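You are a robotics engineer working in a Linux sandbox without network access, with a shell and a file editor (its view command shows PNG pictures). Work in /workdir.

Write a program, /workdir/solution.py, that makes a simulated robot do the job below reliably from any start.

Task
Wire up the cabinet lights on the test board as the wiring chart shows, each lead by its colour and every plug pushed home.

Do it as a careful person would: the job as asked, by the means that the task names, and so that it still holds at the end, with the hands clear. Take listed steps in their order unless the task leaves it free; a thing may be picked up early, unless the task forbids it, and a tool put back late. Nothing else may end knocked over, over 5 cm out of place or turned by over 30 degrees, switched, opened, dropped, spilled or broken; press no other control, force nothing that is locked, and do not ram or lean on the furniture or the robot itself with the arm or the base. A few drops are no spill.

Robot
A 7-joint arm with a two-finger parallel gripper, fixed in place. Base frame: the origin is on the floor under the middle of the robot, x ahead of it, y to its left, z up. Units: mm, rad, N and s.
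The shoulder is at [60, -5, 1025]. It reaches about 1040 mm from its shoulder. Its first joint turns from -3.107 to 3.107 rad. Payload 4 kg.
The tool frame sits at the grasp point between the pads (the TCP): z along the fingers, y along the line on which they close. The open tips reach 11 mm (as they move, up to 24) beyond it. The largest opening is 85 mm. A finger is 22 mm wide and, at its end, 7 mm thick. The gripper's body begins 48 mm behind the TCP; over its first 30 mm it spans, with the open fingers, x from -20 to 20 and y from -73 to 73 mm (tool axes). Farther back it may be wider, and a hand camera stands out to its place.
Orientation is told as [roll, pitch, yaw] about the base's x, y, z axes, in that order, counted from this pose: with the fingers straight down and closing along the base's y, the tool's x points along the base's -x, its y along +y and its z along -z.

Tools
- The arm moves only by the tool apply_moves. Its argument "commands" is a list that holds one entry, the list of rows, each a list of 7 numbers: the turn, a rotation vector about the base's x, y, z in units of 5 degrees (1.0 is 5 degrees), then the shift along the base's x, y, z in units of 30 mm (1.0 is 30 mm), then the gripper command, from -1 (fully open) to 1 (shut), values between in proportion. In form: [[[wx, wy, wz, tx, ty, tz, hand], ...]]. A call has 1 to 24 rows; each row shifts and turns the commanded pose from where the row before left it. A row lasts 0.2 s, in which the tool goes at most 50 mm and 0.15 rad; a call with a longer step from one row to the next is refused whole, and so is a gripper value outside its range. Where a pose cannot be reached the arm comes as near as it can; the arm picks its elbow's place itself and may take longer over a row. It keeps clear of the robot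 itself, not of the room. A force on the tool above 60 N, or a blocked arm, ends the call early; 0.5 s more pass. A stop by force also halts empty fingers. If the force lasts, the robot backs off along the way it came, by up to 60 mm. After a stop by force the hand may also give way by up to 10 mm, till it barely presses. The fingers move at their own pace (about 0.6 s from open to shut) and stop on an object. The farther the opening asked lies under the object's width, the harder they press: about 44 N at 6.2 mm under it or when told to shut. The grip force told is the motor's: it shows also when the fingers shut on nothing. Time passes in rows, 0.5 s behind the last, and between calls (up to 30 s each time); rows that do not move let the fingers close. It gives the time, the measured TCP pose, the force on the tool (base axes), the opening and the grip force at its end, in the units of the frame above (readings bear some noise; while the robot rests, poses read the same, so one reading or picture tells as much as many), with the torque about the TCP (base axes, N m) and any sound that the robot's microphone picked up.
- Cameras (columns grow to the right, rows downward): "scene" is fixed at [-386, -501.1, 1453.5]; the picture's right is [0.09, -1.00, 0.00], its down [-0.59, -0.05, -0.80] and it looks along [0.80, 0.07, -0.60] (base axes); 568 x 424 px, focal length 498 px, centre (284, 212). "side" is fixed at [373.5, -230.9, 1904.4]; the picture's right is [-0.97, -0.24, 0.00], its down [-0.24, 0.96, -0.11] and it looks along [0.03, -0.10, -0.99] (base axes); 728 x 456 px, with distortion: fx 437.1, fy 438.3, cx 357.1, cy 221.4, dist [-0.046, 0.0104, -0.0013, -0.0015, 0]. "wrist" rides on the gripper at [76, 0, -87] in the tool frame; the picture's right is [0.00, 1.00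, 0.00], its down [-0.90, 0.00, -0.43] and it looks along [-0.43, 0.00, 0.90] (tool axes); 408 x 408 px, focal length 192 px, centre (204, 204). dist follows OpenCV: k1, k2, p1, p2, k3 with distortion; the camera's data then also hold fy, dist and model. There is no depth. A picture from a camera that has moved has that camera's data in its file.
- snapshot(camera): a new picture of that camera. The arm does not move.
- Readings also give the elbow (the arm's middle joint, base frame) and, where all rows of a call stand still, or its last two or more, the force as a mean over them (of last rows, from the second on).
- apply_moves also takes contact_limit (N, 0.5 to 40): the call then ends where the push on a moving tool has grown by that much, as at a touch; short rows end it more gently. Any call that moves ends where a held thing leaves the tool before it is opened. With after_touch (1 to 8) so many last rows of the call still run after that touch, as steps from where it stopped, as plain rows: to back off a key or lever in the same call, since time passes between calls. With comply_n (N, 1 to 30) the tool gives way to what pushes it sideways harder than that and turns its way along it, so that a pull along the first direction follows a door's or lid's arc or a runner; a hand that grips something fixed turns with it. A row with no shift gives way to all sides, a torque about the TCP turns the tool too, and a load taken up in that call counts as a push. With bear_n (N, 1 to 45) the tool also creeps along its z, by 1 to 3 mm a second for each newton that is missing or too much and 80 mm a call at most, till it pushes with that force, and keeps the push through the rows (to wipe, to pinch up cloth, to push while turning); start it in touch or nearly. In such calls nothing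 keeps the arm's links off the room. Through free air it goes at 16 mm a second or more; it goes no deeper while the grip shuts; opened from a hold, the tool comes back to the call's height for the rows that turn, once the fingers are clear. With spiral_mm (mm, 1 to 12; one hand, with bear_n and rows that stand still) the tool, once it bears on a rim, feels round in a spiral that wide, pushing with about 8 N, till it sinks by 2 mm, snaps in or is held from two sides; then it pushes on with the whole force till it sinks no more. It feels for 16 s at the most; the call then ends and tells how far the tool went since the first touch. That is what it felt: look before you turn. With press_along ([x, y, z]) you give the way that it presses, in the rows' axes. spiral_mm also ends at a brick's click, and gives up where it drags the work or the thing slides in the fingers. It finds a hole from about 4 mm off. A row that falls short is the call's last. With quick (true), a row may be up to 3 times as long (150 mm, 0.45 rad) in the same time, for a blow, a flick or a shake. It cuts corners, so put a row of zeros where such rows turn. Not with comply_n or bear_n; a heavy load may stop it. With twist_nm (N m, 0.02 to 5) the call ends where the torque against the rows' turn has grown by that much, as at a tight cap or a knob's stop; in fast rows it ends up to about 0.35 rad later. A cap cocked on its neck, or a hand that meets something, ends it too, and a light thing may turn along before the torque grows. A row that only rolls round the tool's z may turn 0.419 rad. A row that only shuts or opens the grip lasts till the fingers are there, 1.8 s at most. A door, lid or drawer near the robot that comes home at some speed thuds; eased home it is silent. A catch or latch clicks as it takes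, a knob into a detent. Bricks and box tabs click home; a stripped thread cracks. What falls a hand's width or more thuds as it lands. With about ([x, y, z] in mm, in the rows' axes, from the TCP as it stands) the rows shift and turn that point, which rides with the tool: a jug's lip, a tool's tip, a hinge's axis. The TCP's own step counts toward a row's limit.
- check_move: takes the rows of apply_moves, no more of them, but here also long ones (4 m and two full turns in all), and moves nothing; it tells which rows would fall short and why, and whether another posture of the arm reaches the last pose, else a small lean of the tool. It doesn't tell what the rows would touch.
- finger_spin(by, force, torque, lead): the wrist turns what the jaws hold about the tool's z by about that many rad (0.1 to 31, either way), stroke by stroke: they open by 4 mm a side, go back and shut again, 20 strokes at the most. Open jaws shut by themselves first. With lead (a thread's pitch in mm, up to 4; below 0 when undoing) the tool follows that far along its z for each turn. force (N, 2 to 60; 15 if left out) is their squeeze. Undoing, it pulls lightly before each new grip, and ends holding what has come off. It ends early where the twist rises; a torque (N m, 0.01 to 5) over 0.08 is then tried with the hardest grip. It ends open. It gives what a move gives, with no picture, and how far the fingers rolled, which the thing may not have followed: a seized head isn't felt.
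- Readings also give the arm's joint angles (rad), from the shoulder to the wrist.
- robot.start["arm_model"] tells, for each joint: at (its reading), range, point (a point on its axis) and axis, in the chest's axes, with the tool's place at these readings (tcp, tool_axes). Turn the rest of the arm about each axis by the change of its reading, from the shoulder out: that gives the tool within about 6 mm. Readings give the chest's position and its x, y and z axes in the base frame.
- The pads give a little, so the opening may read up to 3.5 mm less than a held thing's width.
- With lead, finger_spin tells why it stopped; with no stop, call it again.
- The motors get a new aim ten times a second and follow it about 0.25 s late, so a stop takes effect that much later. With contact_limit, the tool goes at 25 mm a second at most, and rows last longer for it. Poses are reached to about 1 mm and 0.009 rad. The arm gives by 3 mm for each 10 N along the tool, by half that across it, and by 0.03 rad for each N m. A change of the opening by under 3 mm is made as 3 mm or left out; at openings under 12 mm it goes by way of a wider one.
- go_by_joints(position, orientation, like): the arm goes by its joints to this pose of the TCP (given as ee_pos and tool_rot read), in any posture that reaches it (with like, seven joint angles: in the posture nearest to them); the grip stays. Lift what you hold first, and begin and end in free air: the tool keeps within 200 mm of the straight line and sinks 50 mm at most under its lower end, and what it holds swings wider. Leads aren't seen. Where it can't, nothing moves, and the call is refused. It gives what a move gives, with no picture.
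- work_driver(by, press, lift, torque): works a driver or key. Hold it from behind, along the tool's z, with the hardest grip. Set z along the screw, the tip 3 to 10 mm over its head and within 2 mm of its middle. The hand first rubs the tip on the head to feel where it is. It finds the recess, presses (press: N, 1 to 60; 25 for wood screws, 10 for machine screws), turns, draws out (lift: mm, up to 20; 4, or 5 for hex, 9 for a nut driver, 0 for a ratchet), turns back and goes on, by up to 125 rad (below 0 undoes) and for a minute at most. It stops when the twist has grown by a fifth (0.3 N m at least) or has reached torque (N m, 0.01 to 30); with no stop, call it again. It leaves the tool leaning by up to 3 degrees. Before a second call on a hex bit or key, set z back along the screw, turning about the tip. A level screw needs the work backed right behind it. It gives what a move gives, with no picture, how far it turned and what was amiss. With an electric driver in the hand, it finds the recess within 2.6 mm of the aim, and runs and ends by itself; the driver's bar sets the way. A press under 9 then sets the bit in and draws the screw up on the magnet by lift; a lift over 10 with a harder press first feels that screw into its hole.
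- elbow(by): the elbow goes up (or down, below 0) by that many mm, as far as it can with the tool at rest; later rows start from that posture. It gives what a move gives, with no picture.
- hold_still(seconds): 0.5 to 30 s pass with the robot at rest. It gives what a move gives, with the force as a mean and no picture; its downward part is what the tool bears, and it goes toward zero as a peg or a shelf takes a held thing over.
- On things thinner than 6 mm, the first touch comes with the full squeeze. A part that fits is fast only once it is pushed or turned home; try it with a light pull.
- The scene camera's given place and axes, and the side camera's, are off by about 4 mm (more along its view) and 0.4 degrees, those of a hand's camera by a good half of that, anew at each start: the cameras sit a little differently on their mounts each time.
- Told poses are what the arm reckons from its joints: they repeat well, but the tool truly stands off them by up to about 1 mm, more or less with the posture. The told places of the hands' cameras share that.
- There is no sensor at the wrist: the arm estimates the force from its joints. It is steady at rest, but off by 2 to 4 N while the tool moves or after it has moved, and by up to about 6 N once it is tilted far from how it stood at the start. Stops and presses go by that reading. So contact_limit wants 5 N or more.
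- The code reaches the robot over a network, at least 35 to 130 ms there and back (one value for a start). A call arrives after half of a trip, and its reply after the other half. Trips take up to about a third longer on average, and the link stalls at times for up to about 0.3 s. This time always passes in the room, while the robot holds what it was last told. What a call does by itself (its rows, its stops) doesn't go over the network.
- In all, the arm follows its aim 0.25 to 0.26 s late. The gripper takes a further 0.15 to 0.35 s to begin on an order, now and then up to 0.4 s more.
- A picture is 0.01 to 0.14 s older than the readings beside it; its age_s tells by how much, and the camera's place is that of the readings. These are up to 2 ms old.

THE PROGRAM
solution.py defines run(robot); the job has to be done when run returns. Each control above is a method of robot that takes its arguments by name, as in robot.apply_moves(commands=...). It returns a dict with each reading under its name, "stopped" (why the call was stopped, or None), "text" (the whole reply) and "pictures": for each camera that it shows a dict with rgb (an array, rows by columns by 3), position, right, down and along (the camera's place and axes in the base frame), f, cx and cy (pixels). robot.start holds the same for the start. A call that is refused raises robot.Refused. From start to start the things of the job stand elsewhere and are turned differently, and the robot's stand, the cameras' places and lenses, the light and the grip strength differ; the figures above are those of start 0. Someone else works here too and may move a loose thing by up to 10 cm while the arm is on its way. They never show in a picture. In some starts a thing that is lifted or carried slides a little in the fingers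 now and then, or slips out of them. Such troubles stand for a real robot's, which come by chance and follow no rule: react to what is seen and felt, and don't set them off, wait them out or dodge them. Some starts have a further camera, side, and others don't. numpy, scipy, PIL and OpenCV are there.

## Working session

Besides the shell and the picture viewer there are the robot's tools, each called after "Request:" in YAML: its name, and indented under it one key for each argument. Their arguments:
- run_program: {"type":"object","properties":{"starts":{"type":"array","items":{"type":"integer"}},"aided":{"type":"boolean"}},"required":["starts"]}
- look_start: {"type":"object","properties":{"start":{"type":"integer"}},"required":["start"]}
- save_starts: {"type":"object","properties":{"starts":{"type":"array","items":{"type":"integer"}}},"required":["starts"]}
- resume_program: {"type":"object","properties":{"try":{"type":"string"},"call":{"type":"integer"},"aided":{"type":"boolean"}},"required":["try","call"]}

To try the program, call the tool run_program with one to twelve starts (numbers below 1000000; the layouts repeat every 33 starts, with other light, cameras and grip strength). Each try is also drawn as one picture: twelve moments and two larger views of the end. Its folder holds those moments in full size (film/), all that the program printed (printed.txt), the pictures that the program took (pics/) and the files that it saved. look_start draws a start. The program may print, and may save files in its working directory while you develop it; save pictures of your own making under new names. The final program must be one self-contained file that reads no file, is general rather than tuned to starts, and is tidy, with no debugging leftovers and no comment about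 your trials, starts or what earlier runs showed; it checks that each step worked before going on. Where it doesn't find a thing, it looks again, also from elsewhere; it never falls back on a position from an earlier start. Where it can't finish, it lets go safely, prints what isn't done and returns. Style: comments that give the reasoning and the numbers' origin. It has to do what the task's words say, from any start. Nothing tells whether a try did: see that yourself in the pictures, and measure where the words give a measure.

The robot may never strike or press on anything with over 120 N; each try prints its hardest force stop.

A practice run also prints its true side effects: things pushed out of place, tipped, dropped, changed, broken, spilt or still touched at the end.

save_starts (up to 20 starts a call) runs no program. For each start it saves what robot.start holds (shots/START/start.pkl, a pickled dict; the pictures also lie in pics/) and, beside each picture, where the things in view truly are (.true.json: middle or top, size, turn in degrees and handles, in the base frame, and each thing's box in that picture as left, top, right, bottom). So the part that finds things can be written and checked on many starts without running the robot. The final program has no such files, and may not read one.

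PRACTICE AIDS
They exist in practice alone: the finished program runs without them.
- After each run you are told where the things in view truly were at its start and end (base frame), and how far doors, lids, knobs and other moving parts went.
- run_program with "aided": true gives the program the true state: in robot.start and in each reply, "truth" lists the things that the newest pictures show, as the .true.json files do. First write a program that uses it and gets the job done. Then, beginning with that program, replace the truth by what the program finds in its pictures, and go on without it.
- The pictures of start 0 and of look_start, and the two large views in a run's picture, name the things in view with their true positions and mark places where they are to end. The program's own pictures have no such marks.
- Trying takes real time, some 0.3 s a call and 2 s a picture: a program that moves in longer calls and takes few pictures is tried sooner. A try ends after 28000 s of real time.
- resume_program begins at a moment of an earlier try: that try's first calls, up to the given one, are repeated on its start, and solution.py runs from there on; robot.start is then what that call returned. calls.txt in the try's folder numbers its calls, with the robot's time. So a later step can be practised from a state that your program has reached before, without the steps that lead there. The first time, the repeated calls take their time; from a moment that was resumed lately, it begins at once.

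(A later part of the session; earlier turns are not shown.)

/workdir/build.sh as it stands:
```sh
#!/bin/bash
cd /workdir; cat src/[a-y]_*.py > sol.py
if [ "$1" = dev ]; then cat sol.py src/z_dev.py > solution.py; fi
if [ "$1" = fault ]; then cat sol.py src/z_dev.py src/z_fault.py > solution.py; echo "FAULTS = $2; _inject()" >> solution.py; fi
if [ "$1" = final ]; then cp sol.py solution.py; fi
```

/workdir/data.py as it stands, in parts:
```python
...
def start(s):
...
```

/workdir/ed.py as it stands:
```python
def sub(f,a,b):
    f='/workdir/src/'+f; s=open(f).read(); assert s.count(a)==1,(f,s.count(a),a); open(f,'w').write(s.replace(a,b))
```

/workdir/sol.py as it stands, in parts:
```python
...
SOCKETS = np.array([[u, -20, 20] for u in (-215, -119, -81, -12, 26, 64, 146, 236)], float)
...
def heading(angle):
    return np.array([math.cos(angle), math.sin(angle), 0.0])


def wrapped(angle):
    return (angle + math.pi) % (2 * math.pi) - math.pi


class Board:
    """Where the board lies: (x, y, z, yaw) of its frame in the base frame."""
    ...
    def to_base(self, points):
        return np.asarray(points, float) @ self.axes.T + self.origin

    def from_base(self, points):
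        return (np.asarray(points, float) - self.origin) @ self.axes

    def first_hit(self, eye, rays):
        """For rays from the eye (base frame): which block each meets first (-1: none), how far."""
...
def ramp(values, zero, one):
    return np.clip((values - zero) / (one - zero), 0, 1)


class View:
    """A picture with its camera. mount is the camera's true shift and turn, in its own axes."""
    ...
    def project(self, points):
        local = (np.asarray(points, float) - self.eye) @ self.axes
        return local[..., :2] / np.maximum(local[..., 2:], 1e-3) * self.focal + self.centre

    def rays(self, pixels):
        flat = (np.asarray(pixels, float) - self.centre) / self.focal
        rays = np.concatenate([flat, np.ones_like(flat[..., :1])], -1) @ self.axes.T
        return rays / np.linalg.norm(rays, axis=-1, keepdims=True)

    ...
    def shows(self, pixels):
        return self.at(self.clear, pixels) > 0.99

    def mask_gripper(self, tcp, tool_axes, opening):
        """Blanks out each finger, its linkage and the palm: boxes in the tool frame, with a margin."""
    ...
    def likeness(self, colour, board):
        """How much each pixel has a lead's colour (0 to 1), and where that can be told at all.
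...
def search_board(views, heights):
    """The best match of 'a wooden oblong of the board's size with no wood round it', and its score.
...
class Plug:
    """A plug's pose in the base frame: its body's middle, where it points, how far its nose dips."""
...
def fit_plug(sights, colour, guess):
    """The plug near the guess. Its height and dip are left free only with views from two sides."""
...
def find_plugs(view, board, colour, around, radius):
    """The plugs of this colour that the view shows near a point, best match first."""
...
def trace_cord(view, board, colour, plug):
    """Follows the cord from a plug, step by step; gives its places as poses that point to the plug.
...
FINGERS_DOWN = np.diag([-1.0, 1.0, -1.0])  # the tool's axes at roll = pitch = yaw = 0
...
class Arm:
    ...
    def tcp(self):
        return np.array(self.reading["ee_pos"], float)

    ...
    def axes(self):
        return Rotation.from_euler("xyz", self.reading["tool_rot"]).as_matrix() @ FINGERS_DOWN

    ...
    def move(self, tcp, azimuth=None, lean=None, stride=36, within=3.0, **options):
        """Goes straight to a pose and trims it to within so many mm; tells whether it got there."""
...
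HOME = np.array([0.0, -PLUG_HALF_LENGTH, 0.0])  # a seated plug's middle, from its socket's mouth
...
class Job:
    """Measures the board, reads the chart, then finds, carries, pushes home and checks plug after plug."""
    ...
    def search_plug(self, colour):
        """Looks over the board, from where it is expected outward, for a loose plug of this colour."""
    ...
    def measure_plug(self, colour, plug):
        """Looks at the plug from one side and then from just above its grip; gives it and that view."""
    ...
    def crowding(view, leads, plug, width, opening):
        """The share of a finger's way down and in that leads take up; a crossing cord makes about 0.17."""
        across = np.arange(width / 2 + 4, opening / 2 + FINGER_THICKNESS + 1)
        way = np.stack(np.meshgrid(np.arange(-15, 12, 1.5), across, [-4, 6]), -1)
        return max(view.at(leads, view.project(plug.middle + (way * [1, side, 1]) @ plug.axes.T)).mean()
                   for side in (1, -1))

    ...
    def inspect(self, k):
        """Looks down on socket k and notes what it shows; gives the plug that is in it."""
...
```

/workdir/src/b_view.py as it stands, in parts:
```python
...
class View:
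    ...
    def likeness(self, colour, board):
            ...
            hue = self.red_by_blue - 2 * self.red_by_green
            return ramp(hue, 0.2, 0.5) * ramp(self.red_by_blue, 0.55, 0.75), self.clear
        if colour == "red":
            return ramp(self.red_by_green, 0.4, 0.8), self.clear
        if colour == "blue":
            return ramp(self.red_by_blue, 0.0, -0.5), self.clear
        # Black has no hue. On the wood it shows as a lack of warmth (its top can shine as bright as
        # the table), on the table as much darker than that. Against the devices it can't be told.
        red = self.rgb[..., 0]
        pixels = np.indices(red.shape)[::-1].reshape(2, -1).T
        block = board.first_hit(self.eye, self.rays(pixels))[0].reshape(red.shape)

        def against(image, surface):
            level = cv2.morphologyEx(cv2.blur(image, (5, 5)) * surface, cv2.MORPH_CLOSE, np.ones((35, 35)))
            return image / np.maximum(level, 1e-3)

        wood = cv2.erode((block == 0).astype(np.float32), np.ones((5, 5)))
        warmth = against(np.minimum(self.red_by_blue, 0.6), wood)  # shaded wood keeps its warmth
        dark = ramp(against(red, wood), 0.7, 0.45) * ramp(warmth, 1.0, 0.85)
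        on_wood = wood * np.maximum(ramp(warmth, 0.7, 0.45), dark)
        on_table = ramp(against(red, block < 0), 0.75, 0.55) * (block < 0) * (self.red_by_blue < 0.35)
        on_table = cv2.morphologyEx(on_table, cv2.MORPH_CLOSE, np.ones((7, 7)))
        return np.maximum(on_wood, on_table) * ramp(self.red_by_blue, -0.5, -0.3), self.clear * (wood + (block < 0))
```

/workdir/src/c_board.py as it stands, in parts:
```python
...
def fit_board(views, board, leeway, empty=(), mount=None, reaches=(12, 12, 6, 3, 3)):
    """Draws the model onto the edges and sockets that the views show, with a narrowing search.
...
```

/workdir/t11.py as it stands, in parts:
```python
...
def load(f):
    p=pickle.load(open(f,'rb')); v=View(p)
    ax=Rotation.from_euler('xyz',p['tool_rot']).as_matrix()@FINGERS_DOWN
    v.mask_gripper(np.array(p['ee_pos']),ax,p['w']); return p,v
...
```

```bash
cd /workdir && python3 - <<'E'
import pickle,glob,numpy as np
s=pickle.load(open('shots/30277/start.pkl','rb'))
print(s['ee_pos'],s['tool_rot'],s['joint angles'],s['chest position'],s['elbow'])
print(np.round(s['arm_model']['range'],2).tolist())
for f in sorted(glob.glob('shots/*/start.pkl'),key=lambda f:int(f.split('/')[1])):
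    s=pickle.load(open(f,'rb')); print(f.split('/')[1].rjust(6),np.round(s['ee_pos']).astype(int),np.round(s['tool_rot'],1),np.round(s['joint angles'],1))
E
```

```text
[299.2, -326.5, 1043.4] [0.002, 0.002, 0.0] [-0.935, 0.244, 0.009, 1.585, -0.002, 1.314, -2.197] [-0.0, 0.1, 1024.7] [116.0, -85.0, 1433.0]
[[-3.05, 3.05], [-2.2, 2.2], [-3.05, 3.05], [0.03, 2.53], [-3.05, 3.05], [-2.04, 2.04], [-3.05, 3.05]]
     0 [ 424 -160 1090] [ 0. -0.  0.] [ 0.1  0.2  0.6  1.5 -0.1  1.5 -2.6]
     1 [  52 -372 1086] [0. 0. 0.] [-1.6  0.1  0.   1.6 -0.   1.4 -1.5]
     2 [ 526 -138 1020] [0. 0. 0.] [ 0.1  0.5  0.7  1.4 -0.3  1.4 -2.6]
     3 [ 335  314 1050] [ 0.  0. -0.] [ 0.8  0.3 -0.   1.5  0.   1.3  2.3]
     4 [ 161 -446  994] [0. 0. 0.] [-1.3  0.4  0.   1.5 -0.   1.2 -1.8]
     5 [ 434  119 1046] [ 0. -0. -0.] [-0.5  0.4 -1.1  1.6  0.4  1.4  2.5]
     6 [ 245 -389 1096] [0. 0. 0.] [-0.9  0.3  0.4  1.4 -0.1  1.5 -1.9]
     7 [ 164 -430 1012] [-0. -0. -0.] [-1.3  0.3  0.   1.5 -0.   1.2 -1.8]
     8 [ 290 -357 1060] [0. 0. 0.] [-1.   0.3  0.   1.5  0.   1.4 -2.1]
     9 [ 488  141 1015] [ 0. -0.  0.] [-0.2  0.5 -0.8  1.5  0.4  1.3  2.5]
    10 [ 205 -396 1044] [0. 0. 0.] [-1.2  0.3  0.   1.5 -0.   1.3 -1.9]
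    11 [ 221 -403 1080] [0. 0. 0.] [-1.2  0.3  0.1  1.4 -0.   1.4 -1.9]
    12 [ 243  391 1079] [0. 0. 0.] [ 1.1  0.3 -0.1  1.4  0.   1.4  2. ]
    13 [ 494 -226 1011] [0. 0. 0.] [-0.1  0.5  0.6  1.4 -0.3  1.3 -2.4]
    14 [ 439  -10 1063] [ 0.  0. -0.] [ 2.1 -0.7  1.4  1.6  0.7  1.6  2.4]
    15 [  17 -463 1012] [0. 0. 0.] [-1.6  0.4  0.   1.5 -0.   1.3 -1.5]
    16 [  73 -454 1055] [0. 0. 0.] [-1.4  0.3  0.1  1.4 -0.1  1.4 -1.5]
    17 [  65 -454 1027] [0. 0. 0.] [-1.6  0.4  0.   1.5  0.   1.3 -1.6]
    18 [ 137 -466 1028] [0. 0. 0.] [-1.4  0.4  0.1  1.4 -0.   1.3 -1.7]
    19 [ 180 -423 1082] [0. 0. 0.] [-1.   0.3  0.4  1.4 -0.1  1.5 -1.7]
    20 [ 457  -52 1086] [ 0. -0.  0.] [ 2.1 -0.8  1.4  1.5  0.8  1.8  2.5]
    21 [  41 -457 1018] [0. 0. 0.] [-1.6  0.4  0.   1.5 -0.   1.3 -1.5]
    22 [ 116 -444 1057] [0. 0. 0.] [-1.4  0.3  0.   1.4 -0.   1.4 -1.7]
    23 [ 454   77 1042] [ 0.  0. -0.] [-0.6  0.4 -1.1  1.6  0.4  1.4  2.5]
    24 [ 511 -184 1025] [ 0. -0.  0.] [ 0.   0.5  0.7  1.4 -0.3  1.4 -2.5]
    25 [ 251 -385 1061] [0. 0. 0.] [-1.1  0.3  0.   1.5 -0.   1.4 -2. ]
    26 [ 507   20 1066] [0. 0. 0.] [-0.6  0.5 -1.1  1.4  0.5  1.5  2.7]
    27 [ 532  -44 1023] [0. 0. 0.] [ 0.3  0.5  0.7  1.4 -0.3  1.4 -2.8]
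    28 [ 245 -389 1059] [0. 0. 0.] [-1.1  0.3 -0.   1.5  0.   1.4 -2. ]
    29 [ -38 -375 1082] [0. 0. 0.] [-1.8  0.2  0.   1.5 -0.   1.4 -1.3]
    30 [ 479 -257 1038] [0. 0. 0.] [-0.2  0.5  0.6  1.3 -0.3  1.4 -2.4]
    31 [ 337 -340 1048] [0. 0. 0.] [-0.9  0.3  0.   1.5 -0.   1.4 -2.2]
    32 [ 325 -325 1095] [0. 0. 0.] [-0.9  0.3  0.1  1.4 -0.   1.5 -2.2]
 30277 [ 299 -326 1043] [0. 0. 0.] [-0.9  0.2  0.   1.6 -0.   1.3 -2.2]
```

```bash
cd /workdir && cp solution.py final_v1.py && cat sol.py > solution.py && cat >> solution.py <<'E'

def run(robot):
    job=Job(robot); arm=job.arm
    b,score=search_board([View(robot.start["pictures"]["scene"])], np.arange(560.0, 1001.0, 20))
    bearing=arm.bearing(b.origin); h=job.safe_height
    print(b.pose,score,bearing,h)
    arm.move(np.array([*arm.tcp[:2],h])); print(arm.reading['joint angles'])
    for db,r in ((0,400),(0,450),(0.3,400),(-0.3,400),(0,350)):
      be=bearing+db
      place=np.array([*(arm.shoulder+r*heading(be))[:2],h])
      for side in (1,-1):
        posture=[be+0.67*side,0.3,0.9*side,1.5,2.9*side,-1.45,0.25*side]
        try:
            rep=robot.go_by_joints(position=place.tolist(),orientation=[0.,0.,be],like=posture); print('ok',db,r,side,rep['joint angles'],rep['clock']); return
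        except robot.Refused as e: print(db,r,side,str(e)[:400])
E
```

```text
(no output)
```

Request:
run_program:
  starts: [30277]
  aided: true

```text
start 30277: the program ran to its end; ended at 19 s after 4 calls; force stops 0; side effects: none; picture: runs/020_start30277/film.png
truly, at the start (base frame, mm): black lead middle [683.0, -167.0, 763.0]; black plug middle [770.0, -228.0, 767.0], turned -140.0 degrees; black plug middle [727.0, -263.0, 767.0], turned -140.0 degrees; red lead middle [614.0, -224.0, 763.0]; red plug middle [701.0, -285.0, 767.0], turned -140.0 degrees; red plug middle [657.0, -321.0, 767.0], turned -140.0 degrees; blue lead middle [44.0, -696.0, 763.0]; blue plug middle [131.0, -757.0, 767.0], turned -140.0 degrees; blue plug middle [87.0, -793.0, 767.0], turned -140.0 degrees; yellow lead middle [113.0, -639.0, 763.0]; yellow plug middle [200.0, -699.0, 767.0], turned -140.0 degrees; yellow plug middle [157.0, -735.0, 767.0], turned -140.0 degrees; light test board middle [383.0, -455.0, 772.0], turned -140.0 degrees
truly, at the end (base frame, mm): black lead middle [683.0, -167.0, 763.0]; black plug middle [770.0, -228.0, 767.0], turned -140.0 degrees; black plug middle [727.0, -263.0, 767.0], turned -140.0 degrees; red lead middle [614.0, -224.0, 763.0]; red plug middle [701.0, -285.0, 767.0], turned -140.0 degrees; red plug middle [657.0, -321.0, 767.0], turned -140.0 degrees; blue lead middle [44.0, -696.0, 763.0]; blue plug middle [131.0, -757.0, 767.0], turned -140.0 degrees; blue plug middle [87.0, -793.0, 767.0], turned -140.0 degrees; yellow lead middle [113.0, -639.0, 763.0]; yellow plug middle [200.0, -699.0, 767.0], turned -140.0 degrees; yellow plug middle [157.0, -735.0, 767.0], turned -140.0 degrees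; light test board middle [383.0, -455.0, 772.0], turned -140.0 degrees
[ 390.         -450.          760.           -2.44346095] 0.7858772048485074 -0.9381534495055569 1079.7
[-0.929, 0.223, 0.019, 1.494, -0.003, 1.426, -2.194]
0 400 1 it found no way there; nothing moved
0 400 -1 it found no way there; nothing moved
ok 0 450 1 [-0.351, 0.415, 0.927, 1.367, 2.808, -1.522, 0.318] 19.3
```

```bash
cd /workdir && cp final_v1.py solution.py && python3 - <<'E'
import cv2,numpy as np
d='runs/018_start15842/pics/'
ims=[]
for n in (179,181,183,185,194,204):
    im=cv2.imread(d+'%03d_wrist.png'%n); cv2.putText(im,str(n),(5,20),0,.6,(0,255,255),2); ims.append(cv2.resize(im,None,fx=1.25,fy=1.25,interpolation=cv2.INTER_CUBIC))
cv2.imwrite('v/a.png',np.vstack([np.hstack(ims[:3]),np.hstack(ims[3:])]))
E
ls runs/018_start15842/pics | grep png | sed -n 55,85p | tr '\n' ' '
```

```text
246_wrist.png 249_wrist.png 251_wrist.png 253_wrist.png 255_wrist.png 257_wrist.png 259_wrist.png 262_wrist.png 264_wrist.png 266_wrist.png 268_wrist.png 270_wrist.png 273_wrist.png 278_wrist.png 280_wrist.png 282_wrist.png 284_wrist.png 287_wrist.png 289_wrist.png 291_wrist.png 293_wrist.png 295_wrist.png 297_wrist.png 300_wrist.png 303_wrist.png 306_wrist.png 308_wrist.png 310_wrist.png 313_wrist.png 315_wrist.png 317_wrist.png 
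```

View /workdir/v/a.png

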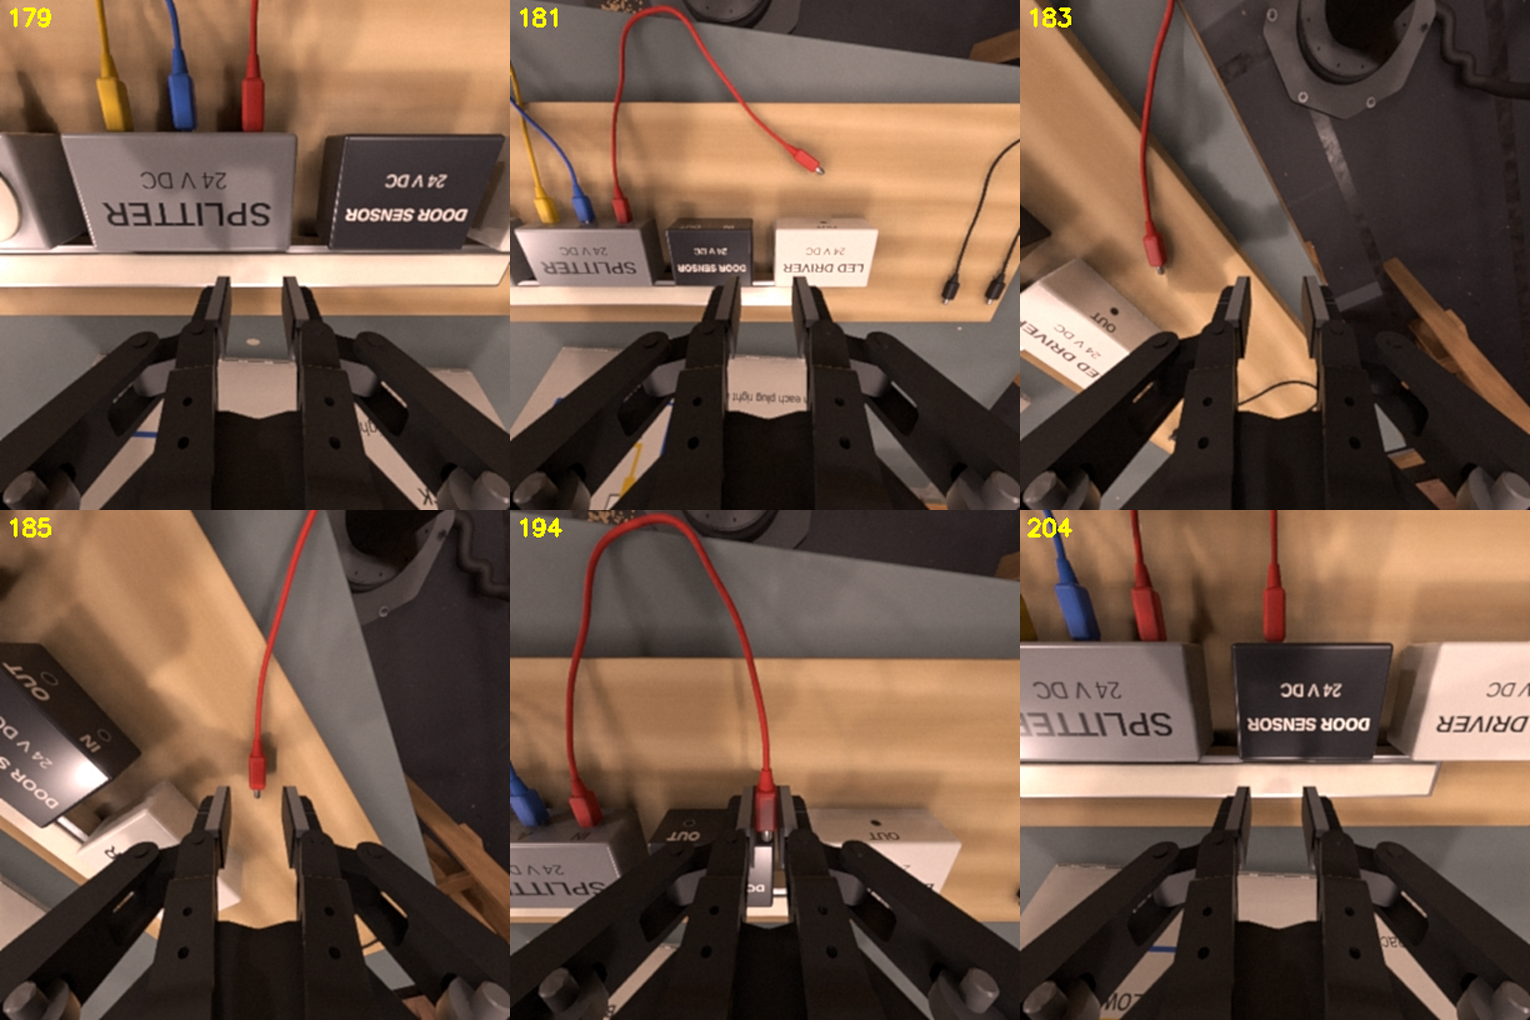

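```bash
cd /workdir && python3 - <<'E'
import cv2,numpy as np
d='runs/018_start15842/pics/'
ims=[]
for n in (233,236,238,240,242,244,246,249):
    im=cv2.imread(d+'%03d_wrist.png'%n)[:330]; cv2.putText(im,str(n),(5,20),0,.6,(0,255,255),2); ims.append(im)
cv2.imwrite('v/a.png',np.vstack([np.hstack(ims[:4]),np.hstack(ims[4:])]))
E
```

```text
(no output)
```

View /workdir/v/a.png

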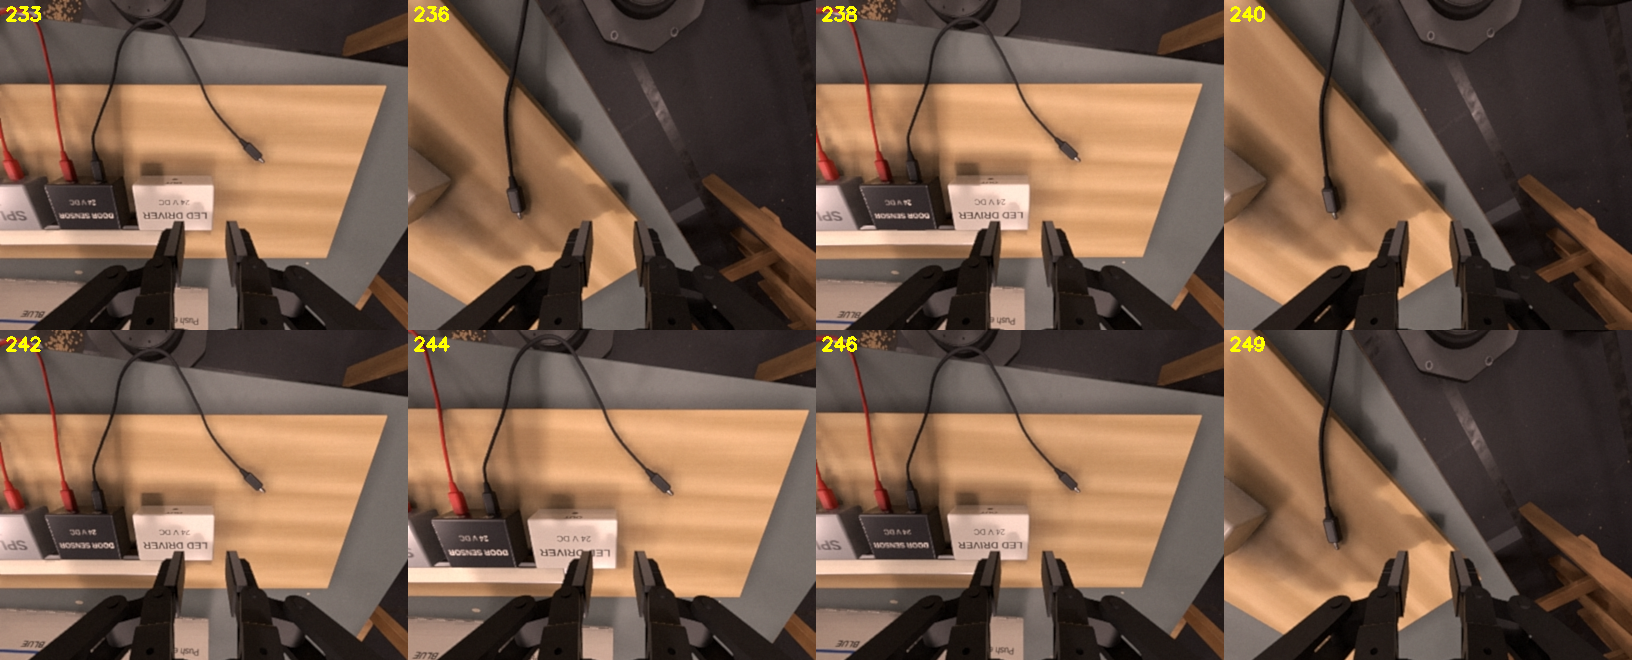

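```bash
cd /workdir && cat > raw.py <<'E'
import json,cv2,numpy as np
from sol import *
CAM=np.array([[0,1,0],[-.9,0,-.43],[-.43,0,.9]]); u_,_,w_=np.linalg.svd(CAM); CAM=u_@w_
def raw(d,n,w=28):
    p=json.load(open(d+'/pics/%03d_wrist.json'%n)); p['rgb']=cv2.imread(d+'/pics/%03d_wrist.png'%n)[...,::-1]
    v=View(p); ax=v.told_axes@CAM; v.mask_gripper(v.told_eye-ax@[76,0,-87],ax,w); return v
E
cat > t15.py <<'E'
from raw import *
d='runs/018_start15842'; b=Board([389.5,-373,760.8,math.radians(-129.26)])
rows=[]
for n in (236,249,244):
    v=raw(d,n); l,u=v.likeness('black',b)
    c=v.project([547,-95,767]).astype(int); sl=(slice(c[1]-70,c[1]+40),slice(c[0]-45,c[0]+45))
    g=lambda a:cv2.cvtColor(np.clip(a[sl]*255,0,255).astype(np.uint8),cv2.COLOR_GRAY2BGR)
    rows.append(cv2.resize(np.hstack([np.clip(v.rgb[sl][...,::-1]*1.5,0,255).astype(np.uint8),g(l*u),g(v.red_by_blue),g(v.rgb[...,0]/200)]),None,fx=3,fy=3,interpolation=cv2.INTER_NEAREST))
    print(n,[(p.middle.round(),round(p.match,2)) for p in find_plugs(v,b,'black',np.array([547,-95,767.]),80)], fit_plug([(v,l,u)],'black',Plug([547,-95,767],math.radians(11))).match)
    print(v.rgb[c[1],c[0]-16:c[0]+17:4].astype(int).tolist(), v.red_by_blue[c[1],c[0]-16:c[0]+17:4].round(2))
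cv2.imwrite('v/a.png',np.vstack(rows))
E
python3 t15.py
```

```text
236 [] 0.5797938811836267
[[141, 100, 74], [139, 100, 72], [136, 102, 79], [96, 80, 77], [87, 74, 70], [28, 19, 16], [27, 16, 7], [52, 34, 21], [87, 63, 43]] [0.62 0.64 0.54 0.21 0.21 0.48 0.97 0.79 0.67]
249 [] 0.5721636989986021
[[149, 107, 77], [149, 107, 77], [146, 109, 86], [104, 88, 85], [91, 77, 75], [28, 20, 16], [30, 17, 7], [57, 39, 25], [86, 62, 43]] [0.64 0.64 0.53 0.2  0.19 0.45 0.98 0.73 0.66]
244 [(array([547., -94., 767.]), np.float64(0.79))] 0.7793530927066422
[[235, 178, 131], [209, 158, 115], [174, 131, 100], [86, 69, 63], [77, 65, 63], [78, 65, 63], [81, 57, 44], [180, 134, 98], [202, 152, 110]] [0.58 0.58 0.55 0.33 0.19 0.21 0.51 0.58 0.59]
```

View /workdir/v/a.png

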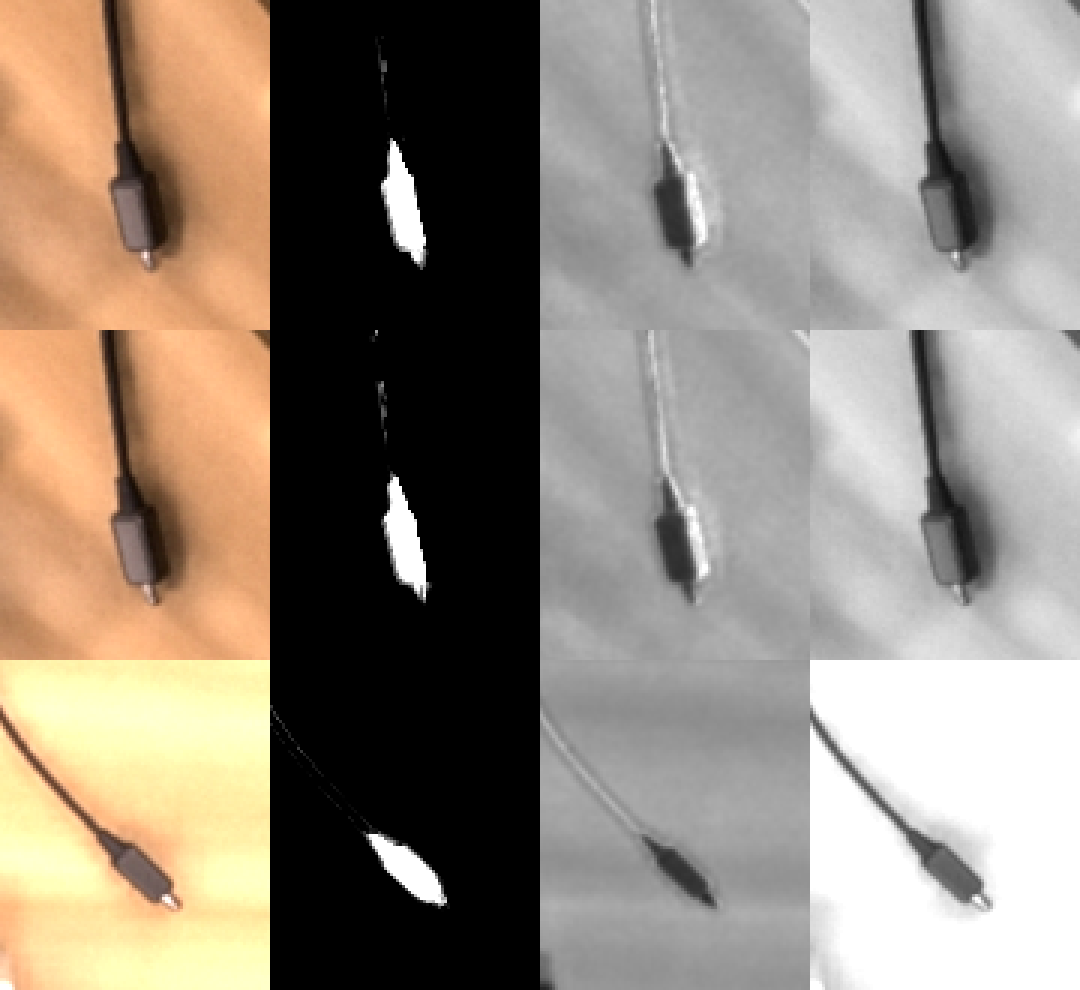

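```bash
cd /workdir && cat > t16.py <<'E'
import pickle,sys,glob
from raw import *
def variants(v,board):
    old,usable=v.likeness('black',board)
    val=v.rgb.max(2)
    pixels = np.indices(val.shape)[::-1].reshape(2, -1).T
    block = board.first_hit(v.eye, v.rays(pixels))[0].reshape(val.shape)
    wood = cv2.erode((block == 0).astype(np.float32), np.ones((5, 5)))
    rel=val/np.maximum(cv2.morphologyEx(cv2.blur(val,(5,5))*wood,cv2.MORPH_CLOSE,np.ones((35,35))),1e-3)
    thin=val/np.maximum(cv2.morphologyEx(val*wood,cv2.MORPH_CLOSE,np.ones((7,7))),1e-3)
    nb=ramp(v.red_by_blue,-.5,-.3)*wood
    a=np.maximum(old,nb*ramp(rel,.4,.25)); b=np.maximum(old,nb*ramp(rel,.5,.3))
    t=nb*ramp(thin,.75,.55)
    return [old,a,b,np.maximum(a,t),np.maximum(b,t)],usable
if __name__=='__main__':
 R=[]
 def score(f,v,b,c,az):
      g=Plug(c,az)
      if not v.shows(v.project(c+np.array([[x,y,0] for x in(-20,20) for y in (-20,20)]))).all() or np.linalg.norm(v.eye-c)>330: return
      if b.first_hit(v.eye,v.rays(v.project(c[None])))[1][0]<np.linalg.norm(v.eye-c)-8: return
      V,u=variants(v,b); row=[]
      for L in V:
        q=fit_plug([(v,L,u)],'black',g); e=(q.middle-c)@g.axes
        row.append([q.match,e[0],e[1],math.degrees(wrapped(q.azimuth-g.azimuth))])
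      R.append((f,row)); return row
 for n in (236,249,244): print(np.round(score('x',raw('runs/018_start15842',n),Board([389.5,-373,760.8,math.radians(-129.26)]),np.array([547,-95,767.]),math.radians(11)),2).tolist())
 for d in sorted(glob.glob('runs/01[2-4]_*'))[int(sys.argv[1])::2]:
  for f in sorted(glob.glob(d+'/*.pkl'))[34:49]:
    if not any(t in f for t in('search','measure','inspect')): continue
    p=pickle.load(open(f,'rb'))
    if p['rgb'].shape[1]!=408 or not p.get('truth') or p['board'] is None: continue
    v=View(p,p['mount']); b=Board(p['board'])
    ax=Rotation.from_euler('xyz',p['tool_rot']).as_matrix()@FINGERS_DOWN
    v.mask_gripper(np.array(p['ee_pos']),ax,p['w'])
    for t in p['truth']:
      if 'black plug' in t['name']:
        c=np.array(t['centre'],float)+[0,0,1]
        if 'inspect' in f and (c[2]<775 or np.linalg.norm((c-v.eye)[:2])>80): continue
        if 'inspect' not in f and c[2]>775: continue
        score(f,v,b,c,math.radians(t['yaw']+90))
 pickle.dump(R,open('R%s.pkl'%sys.argv[1],'wb'))
E
cat > t17.py <<'E'
import pickle,numpy as np
R=pickle.load(open('R0.pkl','rb'))+pickle.load(open('R1.pkl','rb'))
for tag in('search','measure','inspect'):
  A=np.array([r for f,r in R if tag in f]); print(tag,len(A))
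  for i in range(A.shape[1]): print('  match',np.percentile(A[:,i,0],[0,10,50]).round(2),'mean',A[:,i,1:].mean(0).round(2),'sd',A[:,i,1:].std(0).round(2),'max',np.abs(A[:,i,1:]).max(0).round(1))
E
export OMP_NUM_THREADS=1; (python3 t16.py 0 & python3 t16.py 1 >/dev/null; wait); python3 t17.py
```

```text
[[0.58, 0.41, 0.28, -0.96], [0.86, -0.9, 1.71, -1.89], [0.8, -1.5, 2.18, -1.3], [0.86, -1.15, 1.74, -1.88], [0.81, -1.49, 2.18, -1.31]]
[[0.57, 0.81, 0.29, -0.8], [0.86, -0.35, 1.6, -1.71], [0.82, -0.53, 2.08, -1.12], [0.87, -0.32, 1.62, -1.73], [0.82, -0.48, 2.09, -1.1]]
[[0.78, -0.13, 0.91, 0.58], [0.81, -0.14, 0.94, -0.33], [0.84, -0.22, 0.97, -0.57], [0.84, -0.06, 1.04, -0.33], [0.84, -0.06, 1.04, -0.34]]
search 33
  match [0.56 0.68 0.76] mean [-0.9   0.49  0.36] sd [1.03 1.19 1.13] max [4.  4.2 3.9]
  match [0.61 0.73 0.8 ] mean [-0.9   0.38  0.33] sd [1.04 1.18 0.86] max [3.8 3.5 2.1]
  match [0.59 0.73 0.8 ] mean [-0.84  0.35  0.31] sd [1.05 1.19 0.78] max [3.7 3.5 1.5]
  match [0.6  0.73 0.79] mean [-0.76  0.38  0.32] sd [1.07 1.18 0.76] max [3.7 3.5 1.5]
  match [0.58 0.73 0.79] mean [-0.73  0.35  0.28] sd [1.05 1.19 0.71] max [3.8 3.5 1.5]
measure 55
  match [0.6  0.67 0.77] mean [-1.44 -0.17  1.  ] sd [1.57 0.98 1.57] max [4.2 3.  3.4]
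  match [0.76 0.8  0.83] mean [-1.48 -0.05  0.81] sd [1.52 1.12 1.33] max [4.2 3.2 2.9]
  match [0.71 0.76 0.84] mean [-1.49 -0.02  0.78] sd [1.52 1.19 1.24] max [4.2 3.4 3. ]
  match [0.76 0.79 0.83] mean [-1.36 -0.03  0.77] sd [1.5  1.11 1.34] max [4.1 3.1 2.9]
  match [0.71 0.76 0.84] mean [-1.39 -0.01  0.77] sd [1.49 1.18 1.24] max [4.1 3.4 2.9]
inspect 29
  match [0.68 0.69 0.72] mean [ 1.49 -0.61 -0.27] sd [0.74 0.42 0.55] max [2.5 1.5 1.4]
  match [0.65 0.69 0.72] mean [ 1.04 -0.56 -0.55] sd [0.8  0.41 0.83] max [2.2 1.5 2.8]
  match [0.6  0.67 0.71] mean [ 0.94 -0.53 -0.57] sd [0.8  0.43 0.83] max [2.2 1.5 2.7]
  match [0.65 0.7  0.72] mean [ 1.   -0.48 -0.48] sd [0.78 0.4  0.7 ] max [2.2 1.5 1.8]
  match [0.6  0.66 0.7 ] mean [ 0.94 -0.48 -0.52] sd [0.78 0.42 0.73] max [2.1 1.5 2. ]
```

```bash
cd /workdir && python3 - <<'E'
from ed import sub
sub('b_view.py','''        red = self.rgb[..., 0]
        pixels = np.indices(red.shape)[::-1].reshape(2, -1).T
        block = board.first_hit(self.eye, self.rays(pixels))[0].reshape(red.shape)

        def against(image, surface):
            level = cv2.morphologyEx(cv2.blur(image, (5, 5)) * surface, cv2.MORPH_CLOSE, np.ones((35, 35)))
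            return image / np.maximum(level, 1e-3)
''','''        bright = self.rgb.max(2)
        pixels = np.indices(bright.shape)[::-1].reshape(2, -1).T
        block = board.first_hit(self.eye, self.rays(pixels))[0].reshape(bright.shape)

        def against(image, surface, width=35):
            """The image as a share of the surface round it, for things up to so many px wide."""
            smooth = cv2.blur(image, (width // 7,) * 2)
            return image / np.maximum(cv2.morphologyEx(smooth * surface, cv2.MORPH_CLOSE, np.ones((width,) * 2)), 1e-3)
''')
sub('b_view.py','''        dark = ramp(against(red, wood), 0.7, 0.45) * ramp(warmth, 1.0, 0.85)
        on_wood = wood * np.maximum(ramp(warmth, 0.7, 0.45), dark)
        on_table = ramp(against(red, block < 0), 0.75, 0.55) * (block < 0) * (self.red_by_blue < 0.35)
''','''        light = against(bright, wood)
        # The camera smears the wood's hue over dark faces and thin cords. Those are told by being darker
        # than any shadow (0.4 of the light), or by being sharp lines.
        on_wood = wood * np.max([ramp(warmth, 0.7, 0.45), ramp(light, 0.7, 0.45) * ramp(warmth, 1.0, 0.85),
                                 ramp(light, 0.4, 0.25), ramp(against(bright, wood, 7), 0.75, 0.55)], 0)
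        on_table = ramp(against(bright, block < 0), 0.75, 0.55) * (block < 0) * (self.red_by_blue < 0.35)
''')
E
./build.sh; cat > t18.py <<'E'
import pickle,sys,glob,importlib
from raw import *
import final_v1 as old, sol as new
W='black black red red blue yellow yellow blue'.split()
R=[]
for d in (sorted(glob.glob('runs/01[47]_*')))[int(sys.argv[1])::2]:
  F=sorted(glob.glob(d+'/*inspect.pkl'))[-8:]
  for k,f in enumerate(F):
    p=pickle.load(open(f,'rb')); row=[k]
    for m in (old,new):
      v=m.View(p,p['mount']); b=m.Board(p['board'])
      ax=Rotation.from_euler('xyz',p['tool_rot']).as_matrix()@FINGERS_DOWN
      v.mask_gripper(np.array(p['ee_pos']),ax,p['w'])
      if abs(b.from_base(v.eye)[0]-SOCKETS[k,0])>15: break
      b=m.fit_board([v],b,[1.5,1.5,.005,.002],(),reaches=(6,4,3))[0]
      q=m.fit_plug([(v,*v.likeness(W[k],b))],W[k],m.Plug(b.to_base(SOCKETS[k]+HOME),b.yaw+math.pi/2))
      row+=[(SOCKETS[k]+HOME-b.from_base(q.middle))[1],q.match]
    else: R.append(row)
pickle.dump(R,open('R%s.pkl'%sys.argv[1],'wb'))
E
cat > t19.py <<'E'
import pickle,numpy as np
R=np.array(pickle.load(open('R0.pkl','rb'))+pickle.load(open('R1.pkl','rb')))
for k in range(8):
  A=R[R[:,0]==k]; print(k,len(A),*['| gap %.1f sd %.1f [%.1f %.1f] m%.2f'%(A[:,i].mean(),A[:,i].std(),A[:,i].min(),A[:,i].max(),A[:,i+1].min()) for i in range(1,A.shape[1],2)])
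E
export OMP_NUM_THREADS=1; (python3 t18.py 0 & python3 t18.py 1; wait); python3 t19.py
```

```text
0 11 | gap -0.4 sd 0.3 [-0.8 0.0] m0.70 | gap 0.1 sd 0.4 [-0.5 0.9] m0.74
1 11 | gap -0.5 sd 0.3 [-1.1 0.0] m0.69 | gap -0.1 sd 0.3 [-0.6 0.3] m0.69
2 12 | gap 0.4 sd 0.2 [-0.0 0.8] m0.91 | gap 0.4 sd 0.2 [-0.0 0.8] m0.91
3 12 | gap 0.9 sd 0.2 [0.5 1.1] m0.81 | gap 0.9 sd 0.2 [0.5 1.1] m0.81
4 12 | gap 0.5 sd 0.2 [0.2 1.0] m0.88 | gap 0.5 sd 0.2 [0.2 1.0] m0.88
5 12 | gap 1.1 sd 0.3 [0.7 1.8] m0.91 | gap 1.1 sd 0.3 [0.7 1.8] m0.91
6 12 | gap 1.0 sd 0.2 [0.6 1.6] m0.91 | gap 1.0 sd 0.2 [0.6 1.6] m0.91
7 12 | gap 0.5 sd 0.2 [0.1 0.9] m0.84 | gap 0.5 sd 0.2 [0.1 0.9] m0.84
```

```bash
cd /workdir && cat > t20.py <<'E'
import pickle,sys,glob,re
from raw import *
import sol
fp=0;n=0;ms=[];cr=[]
def ld(f):
    p=pickle.load(open(f,'rb')); v=View(p,p['mount']); b=Board(p['board'])
    ax=Rotation.from_euler('xyz',p['tool_rot']).as_matrix()@FINGERS_DOWN
    v.mask_gripper(np.array(p['ee_pos']),ax,p['w']); return p,v,b
for d in sorted(glob.glob('runs/01[2-47]_*'))[int(sys.argv[1])::2]:
  S=sorted(glob.glob(d+'/*search_plug.pkl'))[-2:]
  for f in S:
    p,v,b=ld(f)
    ray=v.axes[:,2]; c=v.eye+ray*(b.origin[2]-v.eye[2])/ray[2]
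    for q in find_plugs(v,b,'black',c,260):
        u,w,z=b.from_base(q.middle); n+=1
        if min(math.hypot(u-a,w-c) for a,c in((-388,70),(-444,70),(-312,-56),(-119,-33),(-119,-20),(-215,-33)))>22: print(f[5:],b.from_base(q.middle).round(),round(q.match,2))
        elif u<-250: ms.append(q.match)
  f=sorted(glob.glob(d+'/*measure_plug.pkl'))[-1]; p,v,b=ld(f)
  q=find_plugs(v,b,'black',b.to_base([-312,-56,6]),60)
  if q:
    leads=(np.multiply(*v.likeness('black',b))>.7).astype(float)
    cr.append([Job.crowding(v,leads,q[0],12,o) for o in (28,22,18)])
print(n,np.percentile(ms,[0,10,50]).round(2),'crowd',np.max(cr,0).round(2),np.mean(cr,0).round(3))
E
export OMP_NUM_THREADS=1; (python3 t20.py 0 & python3 t20.py 1; wait)
cat > t21.py <<'E'
from raw import *
d='runs/018_start15842'; b=Board([389.5,-373,760.8,math.radians(-129.26)])
for n in (251,253,255,257,259,262,264,266,268,270,273):
    v=raw(d,n); ray=v.axes[:,2]; c=v.eye+ray*(b.origin[2]-v.eye[2])/ray[2]
    import final_v1 as o
    w=o.View.__new__(o.View); w.__dict__=v.__dict__
    print(n,b.from_base(v.eye).round(),'old',[(b.from_base(p.middle).round().tolist(),round(math.degrees(wrapped(p.azimuth-b.yaw-1.57))),round(float(p.match),2)) for p in o.find_plugs(w,b,'black',c,260)],'new',[(b.from_base(p.middle).round().tolist(),round(float(p.match),2)) for p in find_plugs(v,b,'black',c,260)])
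v=raw(d,244); print([round(float(s.match),1) for s in trace_cord(v,b,'black',Plug([547,-95,767],math.radians(11)))])
E
python3 t21.py
```

```text
012_start20/034_search_plug.pkl [ -51. -198.  -15.] 0.6
012_start20/045_search_plug.pkl [-257.  -92.    6.] 0.8
012_start20/045_search_plug.pkl [-588.   19.  -15.] 0.65
012_start20/045_search_plug.pkl [-578.   90.  -15.] 0.61
012_start22/069_search_plug.pkl [-262.  -79.    6.] 0.75
012_start22/071_search_plug.pkl [-262.  -79.    6.] 0.75
012_start31/044_search_plug.pkl [-246.  -97.    6.] 0.79
012_start31/044_search_plug.pkl [-248. -201.  -15.] 0.66
012_start31/046_search_plug.pkl [-246.  -96.    6.] 0.79
012_start31/046_search_plug.pkl [-167. -208.  -15.] 0.66
013_start45/052_search_plug.pkl [-273. -107.    6.] 0.81
013_start45/052_search_plug.pkl [-558.   65.  -15.] 0.66
013_start45/052_search_plug.pkl [-261. -200.  -15.] 0.62
013_start62/042_search_plug.pkl [-586.    6.  -15.] 0.66
013_start62/042_search_plug.pkl [-582.  -79.  -15.] 0.64
013_start62/047_search_plug.pkl [-271. -109.    6.] 0.72
013_start62/047_search_plug.pkl [-579.  102.  -15.] 0.62
014_start39/042_search_plug.pkl [ -82. -200.  -15.] 0.69
014_start47/042_search_plug.pkl [-259. -200.  -15.] 0.68
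014_start64/044_search_plug.pkl [-305. -193.  -15.] 0.68
014_start64/044_search_plug.pkl [-272. -196.  -15.] 0.62
017_start111/037_search_plug.pkl [-549.  -51.  -15.] 0.62
017_start113/042_search_plug.pkl [-280. -197.  -15.] 0.69
017_start113/042_search_plug.pkl [-248. -200.  -15.] 0.65
57 [0.77 0.77 0.79] crowd [0. 0. 0.] [0. 0. 0.]
012_start21/088_search_plug.pkl [-495.   67.  -15.] 0.66
012_start23/257_search_plug.pkl [-275. -145.  -15.] 0.62
012_start23/260_search_plug.pkl [-275. -145.  -15.] 0.63
013_start33/059_search_plug.pkl [-265. -111.    6.] 0.79
013_start33/069_search_plug.pkl [  51. -199.  -15.] 0.64
013_start56/037_search_plug.pkl [-526. -192.  -15.] 0.65
013_start56/037_search_plug.pkl [-266. -134.  -15.] 0.63
013_start56/042_search_plug.pkl [-261. -113.    6.] 0.78
013_start56/042_search_plug.pkl [-488. -190.  -15.] 0.61
014_start38/037_search_plug.pkl [-559. -114.  -15.] 0.6
014_start38/042_search_plug.pkl [-358. -204.  -15.] 0.65
014_start61/044_search_plug.pkl [-374. -201.  -15.] 0.65
014_start61/044_search_plug.pkl [-273. -200.  -15.] 0.62
014_start61/044_search_plug.pkl [-197. -197.  -15.] 0.61
017_start110/038_search_plug.pkl [-596.  -40.  -15.] 0.75
017_start112/037_search_plug.pkl [-569.  -96.  -15.] 0.69
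49 [0.78 0.78 0.8 ] crowd [0. 0. 0.] [0. 0. 0.]
251 [-251.  -99.  258.] old [([-316.0, -54.0, 6.0], 50, 0.79)] new [([-315.0, -54.0, 6.0], 0.82)]
253 [-125. -188.  258.] old [([-315.0, -55.0, 6.0], 51, 0.7), ([-371.0, -191.0, -15.0], 151, 0.61)] new [([-314.0, -55.0, 6.0], 0.82), ([-371.0, -191.0, -15.0], 0.61)]
255 [-330.  -49.  258.] old [([-316.0, -55.0, 6.0], -129, 0.79)] new [([-316.0, -54.0, 6.0], 0.83), ([-109.0, -33.0, 6.0], 0.65)]
257 [  2. -47. 259.] old [([-127.0, -33.0, 6.0], 3, 0.62)] new [([-127.0, -33.0, 6.0], 0.66)]
259 [331. -46. 258.] old [([598.0, -14.0, -15.0], -20, 0.65)] new [([598.0, -14.0, -15.0], 0.65)]
262 [ 472. -105.  131.] old [] new []
264 [-252. -100.  260.] old [([-316.0, -54.0, 6.0], 51, 0.77)] new [([-316.0, -55.0, 6.0], 0.82), ([-112.0, -34.0, 6.0], 0.61)]
266 [-125. -189.  258.] old [([-315.0, -55.0, 6.0], 50, 0.69)] new [([-314.0, -55.0, 6.0], 0.82)]
268 [-330.  -49.  258.] old [([-316.0, -54.0, 6.0], 50, 0.79)] new [([-316.0, -54.0, 6.0], 0.83), ([-108.0, -33.0, 6.0], 0.66)]
270 [  2. -47. 259.] old [([-126.0, -34.0, 6.0], 2, 0.62)] new [([-126.0, -34.0, 6.0], 0.65)]
273 [332. -44. 259.] old [([592.0, -36.0, -15.0], -18, 0.7)] new [([592.0, -36.0, -15.0], 0.7)]
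[0.7, 0.8, 0.8, 0.8, 0.8, 0.8, 0.8, 0.7, 0.8, 0.9, 0.9, 0.9, 0.9, 0.8, 0.9, 0.9, 0.8, 1.0, 1.0, 0.9, 0.6, 0.8, 0.8, 0.8, 0.9, 0.9, 0.8, 0.8, 0.9, 0.9, 0.8, 0.9, 0.8, 0.8, 0.8, 0.7, 0.7, 0.9, 1.0, 1.0, 0.8, 0.3]
```

```bash
cd /workdir && ls runs/018_start250001/pics | grep png | sed -n 38,56p | tr '\n' ' '; python3 - <<'E'
import cv2,numpy as np,glob
fs=sorted(glob.glob('runs/018_start250001/pics/*_wrist.png'))
ns=[int(f.split('/')[-1][:3]) for f in fs]
g=np.diff(ns); i=int(g.argmax()); print(ns[i-2:i+6])
ims=[]
for f,n in list(zip(fs,ns))[i-2:i+6]:
    im=cv2.imread(f)[90:300,80:330]; im=cv2.resize(im,None,fx=1.6,fy=1.6,interpolation=cv2.INTER_CUBIC); cv2.putText(im,str(n),(5,20),0,.6,(0,255,255),2); ims.append(np.clip(im*1.3,0,255).astype(np.uint8))
cv2.imwrite('v/a.png',np.vstack([np.hstack(ims[:4]),np.hstack(ims[4:])]))
E
```

```text
178_wrist.png 188_wrist.png 190_wrist.png 193_wrist.png 195_wrist.png 207_wrist.png 240_wrist.png 242_wrist.png 244_wrist.png 250_wrist.png 260_wrist.png 262_wrist.png 264_wrist.png 266_wrist.png 273_wrist.png 282_wrist.png 285_wrist.png 287_wrist.png 289_wrist.png [193, 195, 207, 240, 242, 244, 250, 260]
```

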